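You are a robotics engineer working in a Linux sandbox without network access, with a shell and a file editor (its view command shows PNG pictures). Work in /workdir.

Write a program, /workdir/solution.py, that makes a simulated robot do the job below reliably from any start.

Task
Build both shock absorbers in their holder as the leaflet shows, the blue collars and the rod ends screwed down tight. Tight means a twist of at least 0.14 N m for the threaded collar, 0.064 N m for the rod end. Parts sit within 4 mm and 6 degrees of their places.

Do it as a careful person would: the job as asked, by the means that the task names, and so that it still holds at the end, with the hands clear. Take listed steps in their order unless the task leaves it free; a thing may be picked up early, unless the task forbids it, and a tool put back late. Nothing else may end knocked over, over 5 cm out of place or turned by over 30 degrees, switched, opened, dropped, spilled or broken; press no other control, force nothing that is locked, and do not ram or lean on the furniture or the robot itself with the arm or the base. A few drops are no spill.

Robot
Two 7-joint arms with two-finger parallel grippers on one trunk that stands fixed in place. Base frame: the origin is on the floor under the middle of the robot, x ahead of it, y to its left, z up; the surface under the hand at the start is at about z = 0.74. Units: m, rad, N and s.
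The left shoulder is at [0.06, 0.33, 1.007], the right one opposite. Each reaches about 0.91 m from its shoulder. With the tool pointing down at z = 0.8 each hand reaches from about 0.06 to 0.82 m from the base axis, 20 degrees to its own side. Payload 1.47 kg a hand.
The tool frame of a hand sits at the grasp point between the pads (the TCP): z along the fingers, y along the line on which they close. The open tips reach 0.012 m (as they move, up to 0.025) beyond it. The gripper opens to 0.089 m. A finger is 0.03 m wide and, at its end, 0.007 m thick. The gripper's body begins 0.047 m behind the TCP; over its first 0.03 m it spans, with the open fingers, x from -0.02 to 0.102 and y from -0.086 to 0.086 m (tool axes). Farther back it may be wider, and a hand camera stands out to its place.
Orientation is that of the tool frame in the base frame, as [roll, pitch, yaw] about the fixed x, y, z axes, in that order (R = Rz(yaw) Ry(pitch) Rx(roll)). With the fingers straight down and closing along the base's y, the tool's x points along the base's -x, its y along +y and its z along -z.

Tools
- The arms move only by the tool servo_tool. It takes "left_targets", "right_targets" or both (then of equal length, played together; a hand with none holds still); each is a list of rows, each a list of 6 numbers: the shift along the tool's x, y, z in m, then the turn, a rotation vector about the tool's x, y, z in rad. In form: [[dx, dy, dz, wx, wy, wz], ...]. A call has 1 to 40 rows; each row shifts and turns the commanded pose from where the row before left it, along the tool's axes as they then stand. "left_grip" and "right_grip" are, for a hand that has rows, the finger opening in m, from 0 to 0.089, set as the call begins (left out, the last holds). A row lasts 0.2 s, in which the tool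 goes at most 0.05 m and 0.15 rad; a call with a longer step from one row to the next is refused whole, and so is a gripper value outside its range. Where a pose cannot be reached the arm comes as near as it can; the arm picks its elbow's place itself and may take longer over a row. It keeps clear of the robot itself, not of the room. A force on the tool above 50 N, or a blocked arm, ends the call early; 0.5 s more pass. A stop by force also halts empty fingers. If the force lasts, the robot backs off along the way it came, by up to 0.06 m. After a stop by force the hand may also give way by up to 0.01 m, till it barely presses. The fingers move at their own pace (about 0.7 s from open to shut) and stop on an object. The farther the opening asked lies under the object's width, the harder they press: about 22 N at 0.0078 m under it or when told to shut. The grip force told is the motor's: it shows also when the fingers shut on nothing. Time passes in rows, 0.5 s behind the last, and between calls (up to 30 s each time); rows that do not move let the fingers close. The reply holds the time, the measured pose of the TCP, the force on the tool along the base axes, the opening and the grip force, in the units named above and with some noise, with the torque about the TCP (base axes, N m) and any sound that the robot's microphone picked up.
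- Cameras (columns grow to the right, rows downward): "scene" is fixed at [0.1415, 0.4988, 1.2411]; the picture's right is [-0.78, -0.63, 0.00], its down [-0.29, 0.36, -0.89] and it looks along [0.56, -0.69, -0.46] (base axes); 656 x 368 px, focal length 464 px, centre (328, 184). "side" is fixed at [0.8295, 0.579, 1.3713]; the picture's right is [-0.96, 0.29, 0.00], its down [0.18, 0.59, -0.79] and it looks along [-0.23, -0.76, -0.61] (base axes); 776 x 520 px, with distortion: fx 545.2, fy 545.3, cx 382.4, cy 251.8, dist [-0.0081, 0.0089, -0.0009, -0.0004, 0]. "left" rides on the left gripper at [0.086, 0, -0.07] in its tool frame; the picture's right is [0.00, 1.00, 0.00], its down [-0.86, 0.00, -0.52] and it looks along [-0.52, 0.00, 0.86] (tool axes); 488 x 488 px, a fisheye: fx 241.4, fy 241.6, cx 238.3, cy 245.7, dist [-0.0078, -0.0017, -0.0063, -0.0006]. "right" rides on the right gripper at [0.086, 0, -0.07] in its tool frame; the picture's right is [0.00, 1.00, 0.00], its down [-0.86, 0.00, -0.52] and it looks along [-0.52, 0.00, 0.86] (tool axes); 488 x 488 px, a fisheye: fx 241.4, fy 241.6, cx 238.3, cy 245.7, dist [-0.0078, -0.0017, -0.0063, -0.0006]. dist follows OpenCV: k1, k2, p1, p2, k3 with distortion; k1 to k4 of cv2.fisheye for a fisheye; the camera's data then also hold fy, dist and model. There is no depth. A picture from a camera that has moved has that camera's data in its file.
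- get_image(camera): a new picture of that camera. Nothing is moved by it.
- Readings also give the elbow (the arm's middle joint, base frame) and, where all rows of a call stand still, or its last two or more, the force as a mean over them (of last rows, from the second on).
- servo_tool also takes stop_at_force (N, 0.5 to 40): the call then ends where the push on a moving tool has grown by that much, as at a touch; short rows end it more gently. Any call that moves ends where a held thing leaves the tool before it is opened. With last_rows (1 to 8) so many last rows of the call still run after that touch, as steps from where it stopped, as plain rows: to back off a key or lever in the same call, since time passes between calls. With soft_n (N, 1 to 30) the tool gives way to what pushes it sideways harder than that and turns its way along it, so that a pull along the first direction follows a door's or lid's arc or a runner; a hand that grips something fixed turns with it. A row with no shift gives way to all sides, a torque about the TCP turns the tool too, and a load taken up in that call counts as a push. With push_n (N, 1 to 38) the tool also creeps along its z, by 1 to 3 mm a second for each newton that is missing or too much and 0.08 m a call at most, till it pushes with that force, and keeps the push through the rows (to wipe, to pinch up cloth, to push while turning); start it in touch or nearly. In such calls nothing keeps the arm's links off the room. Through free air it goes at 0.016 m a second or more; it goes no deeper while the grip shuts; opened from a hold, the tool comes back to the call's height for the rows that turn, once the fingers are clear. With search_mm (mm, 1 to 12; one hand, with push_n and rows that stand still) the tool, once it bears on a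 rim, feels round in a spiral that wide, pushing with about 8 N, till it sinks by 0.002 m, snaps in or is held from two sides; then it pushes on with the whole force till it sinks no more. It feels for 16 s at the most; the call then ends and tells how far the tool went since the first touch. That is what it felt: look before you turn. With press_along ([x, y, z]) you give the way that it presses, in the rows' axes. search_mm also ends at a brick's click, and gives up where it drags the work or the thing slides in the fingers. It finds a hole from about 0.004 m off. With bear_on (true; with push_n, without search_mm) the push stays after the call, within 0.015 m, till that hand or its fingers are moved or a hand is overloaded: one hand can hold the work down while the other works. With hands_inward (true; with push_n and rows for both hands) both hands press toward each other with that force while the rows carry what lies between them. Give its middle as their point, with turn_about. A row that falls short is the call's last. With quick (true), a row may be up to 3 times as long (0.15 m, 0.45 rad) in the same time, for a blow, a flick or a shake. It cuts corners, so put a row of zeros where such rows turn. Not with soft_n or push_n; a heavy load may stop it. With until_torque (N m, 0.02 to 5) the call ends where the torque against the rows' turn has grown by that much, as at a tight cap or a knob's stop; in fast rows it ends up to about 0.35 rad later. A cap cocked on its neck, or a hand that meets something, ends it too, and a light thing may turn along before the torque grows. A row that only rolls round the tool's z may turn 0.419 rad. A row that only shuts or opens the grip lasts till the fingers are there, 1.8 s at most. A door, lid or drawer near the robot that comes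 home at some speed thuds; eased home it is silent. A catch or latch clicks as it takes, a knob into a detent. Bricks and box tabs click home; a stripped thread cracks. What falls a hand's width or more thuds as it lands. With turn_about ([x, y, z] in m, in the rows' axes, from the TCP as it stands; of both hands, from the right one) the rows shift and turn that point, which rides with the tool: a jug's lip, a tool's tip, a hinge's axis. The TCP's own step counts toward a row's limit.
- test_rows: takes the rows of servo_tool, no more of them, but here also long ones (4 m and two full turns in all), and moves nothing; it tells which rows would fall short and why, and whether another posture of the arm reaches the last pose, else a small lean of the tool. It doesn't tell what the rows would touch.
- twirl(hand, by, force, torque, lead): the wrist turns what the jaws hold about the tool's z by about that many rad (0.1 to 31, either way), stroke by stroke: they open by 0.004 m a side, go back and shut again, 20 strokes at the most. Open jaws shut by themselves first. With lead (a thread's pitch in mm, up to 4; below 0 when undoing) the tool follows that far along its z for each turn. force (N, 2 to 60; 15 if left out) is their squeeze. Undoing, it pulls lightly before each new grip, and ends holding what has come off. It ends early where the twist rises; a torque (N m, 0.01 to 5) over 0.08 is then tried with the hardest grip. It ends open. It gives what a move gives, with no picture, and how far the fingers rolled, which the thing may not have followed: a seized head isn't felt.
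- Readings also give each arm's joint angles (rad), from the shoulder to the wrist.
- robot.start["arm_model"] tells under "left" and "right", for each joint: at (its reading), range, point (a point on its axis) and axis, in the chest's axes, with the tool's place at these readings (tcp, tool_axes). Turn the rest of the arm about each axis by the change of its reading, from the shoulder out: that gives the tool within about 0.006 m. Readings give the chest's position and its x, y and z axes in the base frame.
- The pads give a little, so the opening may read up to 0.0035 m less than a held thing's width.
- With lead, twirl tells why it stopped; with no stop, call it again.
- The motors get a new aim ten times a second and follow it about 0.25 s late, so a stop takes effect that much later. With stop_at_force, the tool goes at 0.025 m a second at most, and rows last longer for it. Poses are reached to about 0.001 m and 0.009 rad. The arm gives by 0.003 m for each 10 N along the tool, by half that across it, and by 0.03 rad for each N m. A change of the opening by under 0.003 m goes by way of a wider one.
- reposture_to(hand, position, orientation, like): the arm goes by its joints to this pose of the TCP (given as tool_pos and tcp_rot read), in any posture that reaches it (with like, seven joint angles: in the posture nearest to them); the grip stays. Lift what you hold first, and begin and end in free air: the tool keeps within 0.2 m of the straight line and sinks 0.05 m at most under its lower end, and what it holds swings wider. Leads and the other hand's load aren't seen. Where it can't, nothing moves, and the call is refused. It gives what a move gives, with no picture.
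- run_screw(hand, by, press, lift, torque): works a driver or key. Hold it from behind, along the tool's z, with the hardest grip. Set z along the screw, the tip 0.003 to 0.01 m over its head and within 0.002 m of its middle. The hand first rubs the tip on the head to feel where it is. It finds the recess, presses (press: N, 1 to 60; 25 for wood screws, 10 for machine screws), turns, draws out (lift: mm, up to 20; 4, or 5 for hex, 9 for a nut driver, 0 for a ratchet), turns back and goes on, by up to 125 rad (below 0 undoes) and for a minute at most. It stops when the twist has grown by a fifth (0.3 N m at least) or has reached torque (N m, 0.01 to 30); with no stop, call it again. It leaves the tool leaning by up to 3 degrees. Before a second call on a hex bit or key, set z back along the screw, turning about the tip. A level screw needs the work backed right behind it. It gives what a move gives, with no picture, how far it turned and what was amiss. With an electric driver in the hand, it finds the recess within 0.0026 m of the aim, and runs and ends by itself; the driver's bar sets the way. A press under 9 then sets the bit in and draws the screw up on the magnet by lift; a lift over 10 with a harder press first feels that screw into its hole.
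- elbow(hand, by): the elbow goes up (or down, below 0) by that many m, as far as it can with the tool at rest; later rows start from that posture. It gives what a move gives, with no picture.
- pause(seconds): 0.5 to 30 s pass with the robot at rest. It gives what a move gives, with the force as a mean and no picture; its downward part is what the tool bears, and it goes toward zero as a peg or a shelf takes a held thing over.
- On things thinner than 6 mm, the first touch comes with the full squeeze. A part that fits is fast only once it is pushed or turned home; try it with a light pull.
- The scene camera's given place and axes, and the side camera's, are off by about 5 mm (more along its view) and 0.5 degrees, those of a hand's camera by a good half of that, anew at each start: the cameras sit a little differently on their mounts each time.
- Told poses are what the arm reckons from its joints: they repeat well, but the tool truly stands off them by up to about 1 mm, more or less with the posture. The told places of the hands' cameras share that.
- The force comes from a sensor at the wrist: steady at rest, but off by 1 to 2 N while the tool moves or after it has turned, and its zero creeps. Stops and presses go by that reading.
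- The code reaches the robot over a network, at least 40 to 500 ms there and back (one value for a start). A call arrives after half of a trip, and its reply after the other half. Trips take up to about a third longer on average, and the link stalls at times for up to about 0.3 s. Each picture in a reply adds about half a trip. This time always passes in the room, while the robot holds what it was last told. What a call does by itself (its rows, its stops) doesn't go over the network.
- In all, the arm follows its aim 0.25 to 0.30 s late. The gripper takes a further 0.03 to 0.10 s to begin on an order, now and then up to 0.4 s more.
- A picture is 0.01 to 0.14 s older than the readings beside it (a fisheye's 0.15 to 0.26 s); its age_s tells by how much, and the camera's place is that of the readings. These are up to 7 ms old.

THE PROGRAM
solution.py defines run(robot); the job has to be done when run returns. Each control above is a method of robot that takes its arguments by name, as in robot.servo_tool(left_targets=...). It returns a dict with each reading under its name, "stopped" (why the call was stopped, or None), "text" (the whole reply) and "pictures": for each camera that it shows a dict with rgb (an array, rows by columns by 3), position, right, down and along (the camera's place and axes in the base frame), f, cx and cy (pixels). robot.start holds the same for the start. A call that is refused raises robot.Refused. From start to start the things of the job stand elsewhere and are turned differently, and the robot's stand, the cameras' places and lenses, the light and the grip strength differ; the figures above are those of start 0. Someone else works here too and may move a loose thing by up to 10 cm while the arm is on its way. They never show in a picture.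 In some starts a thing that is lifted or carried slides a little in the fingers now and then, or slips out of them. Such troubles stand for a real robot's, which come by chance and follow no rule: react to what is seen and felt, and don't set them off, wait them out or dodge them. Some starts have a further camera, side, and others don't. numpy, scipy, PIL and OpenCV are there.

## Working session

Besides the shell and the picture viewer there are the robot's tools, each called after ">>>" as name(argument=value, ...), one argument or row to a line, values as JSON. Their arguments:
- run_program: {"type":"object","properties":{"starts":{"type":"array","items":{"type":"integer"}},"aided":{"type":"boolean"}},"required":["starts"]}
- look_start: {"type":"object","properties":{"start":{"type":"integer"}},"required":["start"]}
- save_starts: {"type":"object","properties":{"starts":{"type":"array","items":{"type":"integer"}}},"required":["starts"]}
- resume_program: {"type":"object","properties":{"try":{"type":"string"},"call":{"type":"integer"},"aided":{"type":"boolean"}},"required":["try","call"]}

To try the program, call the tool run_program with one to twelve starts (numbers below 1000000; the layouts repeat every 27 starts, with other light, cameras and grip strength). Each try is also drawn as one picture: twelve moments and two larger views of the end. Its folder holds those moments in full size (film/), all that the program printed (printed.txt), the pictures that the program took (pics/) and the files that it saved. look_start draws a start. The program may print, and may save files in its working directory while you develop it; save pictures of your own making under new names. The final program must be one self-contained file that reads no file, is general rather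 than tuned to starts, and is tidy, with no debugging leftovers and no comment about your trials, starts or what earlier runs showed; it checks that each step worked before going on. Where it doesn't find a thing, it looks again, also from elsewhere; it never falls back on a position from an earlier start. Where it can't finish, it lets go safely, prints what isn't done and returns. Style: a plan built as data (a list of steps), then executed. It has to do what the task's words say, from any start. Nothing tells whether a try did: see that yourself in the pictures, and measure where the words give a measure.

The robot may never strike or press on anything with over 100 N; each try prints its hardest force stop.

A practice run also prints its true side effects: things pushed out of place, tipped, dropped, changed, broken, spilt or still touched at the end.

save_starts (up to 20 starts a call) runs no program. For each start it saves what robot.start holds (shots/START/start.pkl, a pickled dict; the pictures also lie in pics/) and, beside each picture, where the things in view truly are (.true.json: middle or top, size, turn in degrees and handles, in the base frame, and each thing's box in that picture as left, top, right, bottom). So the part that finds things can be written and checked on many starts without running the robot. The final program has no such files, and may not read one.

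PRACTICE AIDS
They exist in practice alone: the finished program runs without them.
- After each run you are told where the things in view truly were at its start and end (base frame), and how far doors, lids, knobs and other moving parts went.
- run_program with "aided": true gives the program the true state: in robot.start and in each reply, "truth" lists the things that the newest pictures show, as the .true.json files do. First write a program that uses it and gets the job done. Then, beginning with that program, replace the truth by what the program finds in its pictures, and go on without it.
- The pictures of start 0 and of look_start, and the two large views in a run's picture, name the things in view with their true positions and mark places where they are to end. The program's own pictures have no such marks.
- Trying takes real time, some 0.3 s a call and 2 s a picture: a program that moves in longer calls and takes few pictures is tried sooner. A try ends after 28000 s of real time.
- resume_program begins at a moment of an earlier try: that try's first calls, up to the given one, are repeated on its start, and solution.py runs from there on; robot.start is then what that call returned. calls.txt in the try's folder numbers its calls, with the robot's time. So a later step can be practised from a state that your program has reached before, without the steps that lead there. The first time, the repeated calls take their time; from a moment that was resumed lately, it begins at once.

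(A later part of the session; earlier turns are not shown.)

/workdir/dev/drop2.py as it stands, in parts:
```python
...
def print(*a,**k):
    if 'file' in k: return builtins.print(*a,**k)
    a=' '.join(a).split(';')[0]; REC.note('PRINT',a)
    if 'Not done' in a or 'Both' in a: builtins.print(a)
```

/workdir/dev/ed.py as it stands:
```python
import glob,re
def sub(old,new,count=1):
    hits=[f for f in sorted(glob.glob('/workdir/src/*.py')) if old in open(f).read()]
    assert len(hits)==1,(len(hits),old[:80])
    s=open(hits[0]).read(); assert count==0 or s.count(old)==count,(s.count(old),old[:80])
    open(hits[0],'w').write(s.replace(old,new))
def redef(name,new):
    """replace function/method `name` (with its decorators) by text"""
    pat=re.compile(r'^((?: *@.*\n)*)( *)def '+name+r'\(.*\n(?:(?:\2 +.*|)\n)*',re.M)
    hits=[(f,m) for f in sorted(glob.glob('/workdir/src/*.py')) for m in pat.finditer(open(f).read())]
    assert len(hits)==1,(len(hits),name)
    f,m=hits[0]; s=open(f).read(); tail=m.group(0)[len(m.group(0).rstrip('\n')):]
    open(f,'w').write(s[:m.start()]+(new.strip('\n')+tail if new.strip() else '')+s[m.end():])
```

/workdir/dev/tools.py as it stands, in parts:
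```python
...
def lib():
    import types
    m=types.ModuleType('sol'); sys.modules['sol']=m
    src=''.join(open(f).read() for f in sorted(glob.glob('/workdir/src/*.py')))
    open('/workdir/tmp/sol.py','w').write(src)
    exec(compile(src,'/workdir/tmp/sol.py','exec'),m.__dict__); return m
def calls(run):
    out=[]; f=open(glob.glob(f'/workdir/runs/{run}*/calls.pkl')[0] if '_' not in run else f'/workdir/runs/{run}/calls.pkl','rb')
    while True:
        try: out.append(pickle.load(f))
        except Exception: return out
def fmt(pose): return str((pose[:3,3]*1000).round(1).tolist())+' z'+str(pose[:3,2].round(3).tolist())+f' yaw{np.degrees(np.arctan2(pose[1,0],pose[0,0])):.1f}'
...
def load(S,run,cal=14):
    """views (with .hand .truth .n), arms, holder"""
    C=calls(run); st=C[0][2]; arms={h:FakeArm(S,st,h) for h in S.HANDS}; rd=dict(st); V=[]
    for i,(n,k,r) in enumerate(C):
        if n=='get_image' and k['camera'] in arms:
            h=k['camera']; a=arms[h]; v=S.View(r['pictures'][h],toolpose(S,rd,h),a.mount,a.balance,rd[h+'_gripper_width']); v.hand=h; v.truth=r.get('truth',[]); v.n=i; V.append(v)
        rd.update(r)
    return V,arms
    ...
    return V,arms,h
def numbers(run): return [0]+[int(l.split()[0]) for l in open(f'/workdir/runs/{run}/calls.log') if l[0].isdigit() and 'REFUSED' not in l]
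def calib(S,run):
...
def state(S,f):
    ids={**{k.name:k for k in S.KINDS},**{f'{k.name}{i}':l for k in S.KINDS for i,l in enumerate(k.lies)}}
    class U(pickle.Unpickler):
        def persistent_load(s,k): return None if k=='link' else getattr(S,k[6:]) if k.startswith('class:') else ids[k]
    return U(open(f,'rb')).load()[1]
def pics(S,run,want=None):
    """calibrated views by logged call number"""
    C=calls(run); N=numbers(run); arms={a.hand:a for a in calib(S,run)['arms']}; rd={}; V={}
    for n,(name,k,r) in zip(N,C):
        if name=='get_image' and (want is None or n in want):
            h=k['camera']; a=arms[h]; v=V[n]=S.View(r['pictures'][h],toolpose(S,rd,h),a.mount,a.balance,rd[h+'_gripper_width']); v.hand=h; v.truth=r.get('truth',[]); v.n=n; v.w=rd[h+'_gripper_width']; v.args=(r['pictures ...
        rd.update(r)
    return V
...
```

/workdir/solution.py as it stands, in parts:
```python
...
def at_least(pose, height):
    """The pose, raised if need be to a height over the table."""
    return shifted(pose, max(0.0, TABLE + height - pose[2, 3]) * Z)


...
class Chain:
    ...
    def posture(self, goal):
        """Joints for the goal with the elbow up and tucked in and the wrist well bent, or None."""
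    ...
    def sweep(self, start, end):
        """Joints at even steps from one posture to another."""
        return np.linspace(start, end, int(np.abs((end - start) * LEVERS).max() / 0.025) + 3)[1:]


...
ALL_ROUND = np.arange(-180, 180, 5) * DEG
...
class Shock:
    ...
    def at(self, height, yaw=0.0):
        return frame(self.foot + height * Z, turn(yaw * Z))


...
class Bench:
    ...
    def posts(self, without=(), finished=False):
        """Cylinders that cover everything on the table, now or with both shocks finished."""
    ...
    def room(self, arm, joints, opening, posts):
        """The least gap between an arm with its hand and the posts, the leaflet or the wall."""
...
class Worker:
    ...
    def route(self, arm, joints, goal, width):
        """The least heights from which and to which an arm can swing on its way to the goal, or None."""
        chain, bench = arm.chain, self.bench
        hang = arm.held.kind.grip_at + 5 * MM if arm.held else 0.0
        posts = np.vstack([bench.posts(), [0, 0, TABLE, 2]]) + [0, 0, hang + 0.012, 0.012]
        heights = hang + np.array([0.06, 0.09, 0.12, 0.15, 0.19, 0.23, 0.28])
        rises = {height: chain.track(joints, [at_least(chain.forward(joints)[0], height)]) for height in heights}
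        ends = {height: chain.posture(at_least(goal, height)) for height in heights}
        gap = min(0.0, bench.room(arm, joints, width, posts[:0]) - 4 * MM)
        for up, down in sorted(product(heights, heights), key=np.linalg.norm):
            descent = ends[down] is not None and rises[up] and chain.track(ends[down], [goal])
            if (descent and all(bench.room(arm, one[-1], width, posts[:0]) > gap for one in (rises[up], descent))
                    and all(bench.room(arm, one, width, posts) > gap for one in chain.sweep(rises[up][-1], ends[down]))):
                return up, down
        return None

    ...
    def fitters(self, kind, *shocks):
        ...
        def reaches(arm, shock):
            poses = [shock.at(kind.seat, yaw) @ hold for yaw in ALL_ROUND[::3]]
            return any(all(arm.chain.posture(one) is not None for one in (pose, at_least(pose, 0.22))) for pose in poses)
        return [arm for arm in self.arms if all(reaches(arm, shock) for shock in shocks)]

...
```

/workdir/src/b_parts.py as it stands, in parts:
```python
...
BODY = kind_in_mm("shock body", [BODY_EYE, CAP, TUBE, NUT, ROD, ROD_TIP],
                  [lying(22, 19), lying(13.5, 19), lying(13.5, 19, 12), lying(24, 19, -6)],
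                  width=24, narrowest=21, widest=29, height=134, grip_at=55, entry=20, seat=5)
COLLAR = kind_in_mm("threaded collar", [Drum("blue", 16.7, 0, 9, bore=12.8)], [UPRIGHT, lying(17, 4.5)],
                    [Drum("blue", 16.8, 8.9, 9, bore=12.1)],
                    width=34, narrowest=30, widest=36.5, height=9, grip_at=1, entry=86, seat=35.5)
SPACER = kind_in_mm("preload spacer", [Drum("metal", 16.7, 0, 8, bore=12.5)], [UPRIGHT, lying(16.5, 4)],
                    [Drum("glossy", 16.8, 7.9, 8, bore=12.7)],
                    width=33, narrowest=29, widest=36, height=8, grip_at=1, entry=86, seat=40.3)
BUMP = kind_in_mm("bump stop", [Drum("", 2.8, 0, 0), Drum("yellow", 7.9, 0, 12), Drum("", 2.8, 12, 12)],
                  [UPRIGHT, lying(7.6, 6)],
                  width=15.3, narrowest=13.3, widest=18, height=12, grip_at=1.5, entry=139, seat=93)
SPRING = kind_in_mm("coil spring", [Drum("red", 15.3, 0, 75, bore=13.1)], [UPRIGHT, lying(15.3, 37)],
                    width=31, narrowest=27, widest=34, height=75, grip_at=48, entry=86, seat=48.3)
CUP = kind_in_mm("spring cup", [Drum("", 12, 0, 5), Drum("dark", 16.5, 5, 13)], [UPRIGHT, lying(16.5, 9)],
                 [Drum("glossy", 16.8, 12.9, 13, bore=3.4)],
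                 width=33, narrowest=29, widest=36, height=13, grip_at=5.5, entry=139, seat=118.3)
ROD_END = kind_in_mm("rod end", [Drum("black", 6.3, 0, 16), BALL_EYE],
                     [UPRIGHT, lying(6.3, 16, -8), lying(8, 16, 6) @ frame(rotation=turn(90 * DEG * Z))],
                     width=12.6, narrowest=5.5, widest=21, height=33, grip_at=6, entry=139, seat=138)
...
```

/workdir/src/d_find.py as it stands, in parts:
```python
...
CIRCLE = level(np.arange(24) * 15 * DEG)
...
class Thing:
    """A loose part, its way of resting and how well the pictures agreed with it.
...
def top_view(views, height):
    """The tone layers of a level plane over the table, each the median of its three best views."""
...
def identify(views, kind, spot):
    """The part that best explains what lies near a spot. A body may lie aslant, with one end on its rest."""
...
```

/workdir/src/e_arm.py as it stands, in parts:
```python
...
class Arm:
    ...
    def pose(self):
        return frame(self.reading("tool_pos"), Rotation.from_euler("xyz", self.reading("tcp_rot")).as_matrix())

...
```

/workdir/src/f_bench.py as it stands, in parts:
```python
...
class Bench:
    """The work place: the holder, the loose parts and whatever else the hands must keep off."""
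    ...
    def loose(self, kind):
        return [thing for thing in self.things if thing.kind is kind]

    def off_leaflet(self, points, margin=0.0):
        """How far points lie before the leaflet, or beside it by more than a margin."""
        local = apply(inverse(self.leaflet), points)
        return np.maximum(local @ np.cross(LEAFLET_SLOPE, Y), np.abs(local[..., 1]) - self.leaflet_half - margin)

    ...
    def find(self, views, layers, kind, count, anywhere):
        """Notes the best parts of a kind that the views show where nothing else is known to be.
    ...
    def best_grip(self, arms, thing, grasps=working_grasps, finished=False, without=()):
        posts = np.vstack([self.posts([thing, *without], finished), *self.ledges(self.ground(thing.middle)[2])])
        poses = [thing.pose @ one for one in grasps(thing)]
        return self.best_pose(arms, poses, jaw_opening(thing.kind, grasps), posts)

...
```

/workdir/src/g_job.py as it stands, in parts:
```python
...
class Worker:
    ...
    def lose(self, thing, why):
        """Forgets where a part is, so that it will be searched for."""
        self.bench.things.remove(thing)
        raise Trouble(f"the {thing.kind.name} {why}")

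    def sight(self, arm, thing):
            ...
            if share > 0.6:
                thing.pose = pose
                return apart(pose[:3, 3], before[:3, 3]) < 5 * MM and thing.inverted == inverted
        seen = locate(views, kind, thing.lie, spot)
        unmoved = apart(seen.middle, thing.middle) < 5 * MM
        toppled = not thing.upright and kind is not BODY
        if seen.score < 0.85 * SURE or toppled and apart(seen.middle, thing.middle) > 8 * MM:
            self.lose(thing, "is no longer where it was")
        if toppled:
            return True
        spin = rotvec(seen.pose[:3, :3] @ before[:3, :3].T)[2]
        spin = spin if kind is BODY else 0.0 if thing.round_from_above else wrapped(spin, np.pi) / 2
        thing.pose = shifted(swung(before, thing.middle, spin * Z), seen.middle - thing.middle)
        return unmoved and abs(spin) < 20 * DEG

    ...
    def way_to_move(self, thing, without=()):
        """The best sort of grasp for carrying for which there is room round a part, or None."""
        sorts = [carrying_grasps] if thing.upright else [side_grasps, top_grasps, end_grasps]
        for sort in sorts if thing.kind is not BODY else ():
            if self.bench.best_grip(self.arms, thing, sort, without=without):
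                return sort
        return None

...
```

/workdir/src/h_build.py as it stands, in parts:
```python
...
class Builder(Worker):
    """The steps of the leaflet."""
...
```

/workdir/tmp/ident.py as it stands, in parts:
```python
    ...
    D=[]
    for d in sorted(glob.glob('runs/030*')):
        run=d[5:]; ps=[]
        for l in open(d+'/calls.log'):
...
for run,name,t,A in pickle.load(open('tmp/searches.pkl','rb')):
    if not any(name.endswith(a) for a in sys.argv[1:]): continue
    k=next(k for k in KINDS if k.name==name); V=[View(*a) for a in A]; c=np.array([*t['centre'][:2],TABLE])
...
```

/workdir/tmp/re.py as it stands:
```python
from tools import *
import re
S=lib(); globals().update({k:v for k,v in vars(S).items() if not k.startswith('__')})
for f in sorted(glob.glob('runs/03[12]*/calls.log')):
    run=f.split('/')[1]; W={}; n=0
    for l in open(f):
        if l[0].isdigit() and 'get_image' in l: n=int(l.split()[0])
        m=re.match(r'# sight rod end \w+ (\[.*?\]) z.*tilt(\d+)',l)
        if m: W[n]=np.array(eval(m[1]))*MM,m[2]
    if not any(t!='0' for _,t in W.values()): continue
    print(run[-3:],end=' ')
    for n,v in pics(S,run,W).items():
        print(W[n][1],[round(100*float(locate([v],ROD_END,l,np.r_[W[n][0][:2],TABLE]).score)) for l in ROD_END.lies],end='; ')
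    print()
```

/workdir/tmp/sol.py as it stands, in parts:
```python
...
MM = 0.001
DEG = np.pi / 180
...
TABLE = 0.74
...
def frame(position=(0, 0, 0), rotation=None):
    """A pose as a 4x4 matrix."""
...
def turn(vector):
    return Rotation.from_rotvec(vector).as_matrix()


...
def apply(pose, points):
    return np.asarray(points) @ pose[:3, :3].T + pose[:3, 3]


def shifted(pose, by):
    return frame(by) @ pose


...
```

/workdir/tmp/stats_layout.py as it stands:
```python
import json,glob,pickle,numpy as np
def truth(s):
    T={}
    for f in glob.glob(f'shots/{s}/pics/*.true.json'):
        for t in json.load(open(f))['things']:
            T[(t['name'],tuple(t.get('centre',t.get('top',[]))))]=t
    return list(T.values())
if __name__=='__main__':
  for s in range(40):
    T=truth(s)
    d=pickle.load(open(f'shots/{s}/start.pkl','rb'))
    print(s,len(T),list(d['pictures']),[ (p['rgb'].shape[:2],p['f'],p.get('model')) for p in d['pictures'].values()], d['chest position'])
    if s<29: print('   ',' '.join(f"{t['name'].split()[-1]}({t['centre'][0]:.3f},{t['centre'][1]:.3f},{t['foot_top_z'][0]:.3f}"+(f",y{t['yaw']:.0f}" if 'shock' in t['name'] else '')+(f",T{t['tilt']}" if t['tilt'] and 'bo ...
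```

```bash
cd /workdir && mv tmp/re.py tmp/rodend.py && rm -rf tmp/__pycache__; rm tmp/searches.pkl; sed -i "s#runs/030\*#runs/03[12]*#; s#run=d\[5:\]; ps=\[\]#run=d[5:]; ps=[]\n        if run[9:] in ('96','129','157'): continue#" tmp/ident.py; (./py tmp/ident.py end spacer > tmp/m2.txt 2>&1 &) ; ./py tmp/rodend.py; sleep 100; cat tmp/m2.txt
```

```text
107 0 [81, 65, 75]; 0 [80, 67, 74]; 0 [77, 66, 65]; 98 [52, 82, 63]; 0 [77, 63, 66]; 
t84 0 [85, 67, 77]; 98 [47, 70, 55]; 98 [57, 84, 70]; 0 [84, 66, 77]; 0 [81, 64, 68]; 
150 0 [74, 40, 45]; 98 [51, 81, 65]; 0 [76, 59, 67]; 0 [80, 68, 71]; 
151 0 [81, 56, 48]; 0 [80, 65, 69]; 84 [75, 68, 83]; 84 [62, 66, 82]; 84 [52, 77, 73]; 84 [58, 67, 63]; 84 [61, 78, 75]; 84 [64, 69, 64]; 84 [57, 64, 67]; 84 [62, 67, 83]; 84 [50, 72, 70]; 84 [48, 80, 83]; 84 [59, 76, 83]; 84 [69, 72, 83]; 84 [52, 57, 73]; 0 [79, 83, 65]; 0 [82, 75, 64]; 0 [80, 66, 77]; 84 [62, 64, 74]; 84 [59, 67, 78]; 84 [49, 60, 76]; 0 [80, 69, 50]; 0 [80, 67, 54]; 
/workdir/tmp/ident.py:26: RuntimeWarning: invalid value encountered in arccos
  print(run[9:],name[-6:],f'{th.score:.2f}',[round(locate(V,k,l,s).score*100) for l in k.lies] if k is not BODY else round(heading(th.pose[:3,2])/DEG),((th.middle-t['centre'])/MM).round(),round(np.arccos(th.pose[2,2])/DEG),t['tilt'],end='; ')
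107 spacer 0.75 [76, 37] [-0. -0.  0.] 0 0; 107 spacer 0.77 [78, 29] [-1.  1.  0.] 0 0; 107 od end 0.71 [72, 41, 43] [-1. -1.  0.] 0 0; 107 od end 0.65 [36, 65, 62] [-2. -0.  0.] 98 98; 121 spacer 0.77 [78, 31] [-1.  2.  0.] 0 0; 125 spacer 0.76 [77, 42] [-1. -0.  0.] 0 0; 133 spacer 0.77 [77, 42] [0. 0. 0.] 0 0; 133 od end 0.76 [76, 50, 59] [-0. -1.  0.] 0 0; 83 spacer 0.75 [77, 41] [ 1. -1.  0.] 0 0; Traceback (most recent call last):
  File "/workdir/tmp/ident.py", line 26, in <module>
    print(run[9:],name[-6:],f'{th.score:.2f}',[round(locate(V,k,l,s).score*100) for l in k.lies] if k is not BODY else round(heading(th.pose[:3,2])/DEG),((th.middle-t['centre'])/MM).round(),round(np.arccos(th.pose[2,2])/DEG),t['tilt'],end='; ')
                                                                                                                                                                                              ~~~~~^^^^^^^^^^^^^^^^^^^^^^^^^^^^^
ValueError: cannot convert float NaN to integer
```

```bash
cd /workdir && cat > tmp/e.py <<'EOF'
from ed import *
sub('''        if toppled:
            return True
''','''        if toppled:
            return True
        if kind is ROD_END and thing.strayed and identify(views, kind, spot).score > seen.score + 0.07:
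            self.lose(thing, "has fallen over")
''')
EOF
./py tmp/e.py; sed -i 's/np.arccos(th.pose\[2,2\])/np.arccos(min(1,th.pose[2,2]))/; s/    if not any(name.endswith/    if t["tilt"]<20 or not any(name.endswith/' tmp/ident.py; ./py tmp/ident.py end spacer; echo; cat > tmp/t.py <<'EOF'
from tools import *
import re
S=lib(); globals().update({k:v for k,v in vars(S).items() if not k.startswith('__')})
run='032_start156'; G=[[]]; on=0
for l in open(f'runs/{run}/calls.log'):
    if '===== fit the right preload' in l: on=int(re.findall(r'\d+',l)[-1])
    if on and 'get_image' in l: G[-1].append(int(l.split()[0]))
    if on and 'PRINT' in l: G.append([])
V=pics(S,run,sum(G[:4],[]))
for g in G[1:4]:
    st=state(S,f'runs/{run}/state{on}.pkl'); b=st['bench']; b.things.remove(b.loose(SPACER)[0]); W=[V[n] for n in g]; L=top_view(W,0.01)
    t=identify(W,SPACER,np.array([.537,-.078,TABLE])); b.find(W,L,SPACER,1,True); print(fmt(t.pose),t.score,[(fmt(t.pose),t.score) for t in b.loose(SPACER)],[bool(b.best_grip(st['arms'],(b.loose(SPACER)+[t])[0],s)) for s in (side_grasps,top_grasps,end_grasps)])
EOF
./py tmp/t.py
```

```text
107 od end 0.65 [36, 65, 62] [-2. -0.  0.] 98 98; 84 od end 0.74 [43, 74, 70] [-1.  0.  0.] 98 98; 150 od end 0.80 [55, 81, 69] [ 1. -1.  0.] 98 98; 151 spacer 0.79 [79, 26] [-1.  1.  0.] 0 180; 151 od end 0.69 [40, 66, 69] [-0. -3.  0.] 84 84; 151 od end 0.71 [38, 71, 71] [-0. -2. -2.] 98 84; 151 od end 0.76 [46, 73, 76] [-0. -1.  0.] 84 84; 151 od end 0.72 [41, 68, 73] [-1. -3.  0.] 84 84; 151 od end 0.72 [47, 69, 71] [-0. -1.  0.] 84 84; 151 od end 0.76 [56, 65, 76] [-1. -2.  0.] 84 84; 153 spacer 0.79 [82, 25] [-0.  0.  0.] 0 180; 156 spacer 0.67 [8, 57] [ 2. -0.  0.] 90 90; 
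[540.2, -81.3, 756.5] z[-0.609, 0.793, 0.0] yaw0.0 0.6954916 [] [False, False, False]
[539.9, -80.3, 756.5] z[-0.566, 0.824, 0.0] yaw0.0 0.6364593 [('[539.9, -80.3, 756.5] z[-0.566, 0.824, 0.0] yaw0.0', np.float32(0.6364593))] [False, False, False]
[540.8, -81.6, 756.5] z[-0.629, 0.777, 0.0] yaw0.0 0.4780369 [] [False, False, False]
```

```bash
cd /workdir && cat > tmp/lf.py <<'EOF'
from tools import *
S=lib(); globals().update({k:v for k,v in vars(S).items() if not k.startswith('__')})
class R: start=pickle.load(open('shots/0/start.pkl','rb'))
B=Builder(R); h=frame([.63,-.06,TABLE]); g=np.random.default_rng(0)
for where in ('leaf','wall','open'):
  for k,lie in ((BUMP,1),(SPRING,1),(ROD_END,1),(SPACER,0),(CUP,0)):
    B.bench=b=Bench(h,h@frame(0.158*X)); o=''
    for s in b.shocks.values(): s.parts=[BODY,COLLAR]+[SPRING]*(k in(SPRING,CUP,ROD_END))
    for i in range(24):
        yaw={'leaf':90+g.normal(0,20),'wall':g.normal(0,20),'open':g.uniform(0,360)}[where]*DEG+np.pi*(i%2)
        p={'leaf':[.1,-.2+.4*i/23,0],'wall':[-.2+.3*i/23,-.38,0],'open':[g.uniform(.07,.11),-.25+.5*i/23,0]}[where]
        t=Thing(k,h@frame(p,turn(yaw*Z))@k.lies[lie],k.lies[lie])
        P=np.vstack([apply(t.pose@d.place,MM*(d.radius*CIRCLE+z*Z)) for d in k.drums for z in (d.foot,d.top)])
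        if where=='leaf': t.pose=shifted(t.pose,b.off_leaflet(P).min()/np.cos(30*DEG)*X)
        if where=='wall': t.pose=shifted(t.pose,(-.5-P[:,1].min())*Y)
        w=B.way_to_move(t); o+=w.__name__[0] if w else '.'
    print(where,k.name,o)
EOF
./py tmp/lf.py
```

```text
leaf bump stop .....................e..
leaf coil spring .s......ss.t.t..s..se.e.
leaf rod end ..................e...e.
leaf preload spacer ccc............ccccccccc
leaf spring cup cc..............cccccccc
wall bump stop ........................
wall coil spring ........................
wall rod end ........................
wall preload spacer ........................
wall spring cup ........................
open bump stop tssssttttttts.esstetssst
open coil spring ssssstsstse..etettssssss
open rod end tttsstssttet...tststtstt
open preload spacer cccccccccccccccccccccccc
open spring cup cccccccccccccccccccccccc
```

```bash
cd /workdir && cat > fin <<'EOF'
#!/bin/bash
cd /workdir; cat src/*.py > solution.py; awk 'length>120{print FILENAME":"FNR": "$0}' src/*.py
./py - <<'PY'
import ast,re,collections
s=open('/workdir/solution.py').read(); t=ast.parse(s); C=collections.Counter(re.findall(r'\w+',s))
N={n.name for n in ast.walk(t) if isinstance(n,(ast.FunctionDef,ast.ClassDef))}|{n.id for n in ast.walk(t) if isinstance(n,ast.Name) and isinstance(n.ctx,ast.Store)}|{n.attr for n in ast.walk(t) if isinstance(n,ast.Attribute) and isinstance(n.ctx,ast.Store)}|{a.asname or a.name for n in ast.walk(t) if isinstance(n,(ast.Import,ast.ImportFrom)) for a in n.names}
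print('unused',[n for n in N if C[n]<2],len(s.split('\n')))
for f in ast.walk(t):
    if isinstance(f,ast.FunctionDef):
        L={n.id for n in ast.walk(f) if isinstance(n,ast.Name) and isinstance(n.ctx,ast.Load)}
        U=({n.id for n in ast.walk(f) if isinstance(n,ast.Name) and isinstance(n.ctx,ast.Store)}|{a.arg for a in f.args.args})-L-{'_','self'}
        if U: print(f.name,U)
PY
EOF
chmod +x fin; ./fin; grep -n "first" src/c_vision.py | head
```

```text
src/g_job.py:33:                     and all(bench.room(arm, one, width, posts) > gap for one in chain.sweep(rises[up][-1], ends[down]))):
src/g_job.py:236:             return any(all(arm.chain.posture(one) is not None for one in (pose, at_least(pose, 0.22))) for pose in poses)
src/h_build.py:79:         The nut shows how it is turned only to a sixth of a turn, so one that did not go in is taken anew, turned by that.
unused ['__call__'] 1832
126:    first, last = np.maximum(np.sort(ends, 0), -np.inf if from_behind else 1.0)
127:    nearest = np.clip(-(points * ray)[:, :2].sum(1) / (ray[:, :2] ** 2).sum(1), first, last)
128:    radii = np.linalg.norm(points[:, :2] + np.array([nearest, first, last])[..., None] * ray[:, :2], axis=2)
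129:    return (last > first) & (radii[0] < drum.radius + margin) & (radii[1:].max(0) > drum.bore - margin)
219:    return max(fits, key=first)
```

```bash
cd /workdir && cat > tmp/e.py <<'EOF'
from ed import *
sub('''            if (descent and all(bench.room(arm, one[-1], width, posts[:0]) > gap for one in (rises[up], descent))
                    and all(bench.room(arm, one, width, posts) > gap for one in chain.sweep(rises[up][-1], ends[down]))):
                return up, down
''','''            if descent and all(bench.room(arm, one[-1], width, posts[:0]) > gap for one in (rises[up], descent)):
                if all(bench.room(arm, one, width, posts) > gap for one in chain.sweep(rises[up][-1], ends[down])):
                    return up, down
''')
sub('''            poses = [shock.at(kind.seat, yaw) @ hold for yaw in ALL_ROUND[::3]]
            return any(all(arm.chain.posture(one) is not None for one in (pose, at_least(pose, 0.22))) for pose in poses)
''','''            lows = [shock.at(kind.seat, yaw) @ hold for yaw in ALL_ROUND[::3]]
            return any(all(arm.chain.posture(pose) is not None for pose in (low, at_least(low, 0.22))) for low in lows)
''')
sub("The nut shows how it is turned only to a sixth of a turn, so one that did not go in is taken anew, turned by that.","The nut shows how a body is turned only to a sixth of a turn,\n        so one that did not go in is taken anew, turned by that much.")
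sub("first, last = np.maximum","entry, last = np.maximum")
sub(", first, last)\n",", entry, last)\n")
sub("[nearest, first, last]","[nearest, entry, last]")
sub("(last > first)","(last > entry)")
EOF
./py tmp/e.py; ./fin; (MODE=top ./py dev/mock.py 0 2 3 > tmp/m1.txt 2>&1 & ./py dev/mock.py 4 5 100 101 102 > tmp/m2.txt 2>&1; wait; cut -c1-200 tmp/m1.txt tmp/m2.txt); cp solution.py keep/v033.py
```

```text
unused ['__call__'] 1833
0 ok 10; 2 ok 6; fit the left collar: the threaded collar was missed by the fingers
Traceback (most recent call last):
  File "/workdir/dev/mock.py", line 110, in <module>
    if not carry_out(B,st): ok=False; break
           ~~~~~~~~~^^^^^^
  File "/workdir/tmp/sol.py", line 1816, in carry_out
    step.action(builder, *step.arguments)
    ~~~~~~~~~~~^^^^^^^^^^^^^^^^^^^^^^^^^^
  File "/workdir/tmp/sol.py", line 1661, in slide_on
    arm = self.fetch(kind, shock, self.fitters(kind, shock))
  File "/workdir/tmp/sol.py", line 1460, in fetch
    return self.pick(self.free_up(self.nearest(kind, shock), arms), arms, working_grasps)
                                  ~~~~~~~~~~~~^^^^^^^^^^^^^
  File "/workdir/dev/mock.py", line 82, in ne
    t=on(s,k,sh)
  File "/workdir/tmp/sol.py", line 1424, in nearest
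    self.search()
    ~~~~~~~~~~~^^
  File "/workdir/tmp/sol.py", line 1288, in search
    layers = top_view(views, 0.01)
  File "/workdir/tmp/sol.py", line 518, in top_view
    pixels = np.float32(view.project(points))
                        ^^^^^^^^^^^^
AttributeError: 'V' object has no attribute 'project'
4 ok 1; 5 ok 3; 100 ok 3; 101 ok 1; 102 ok 2; 
```

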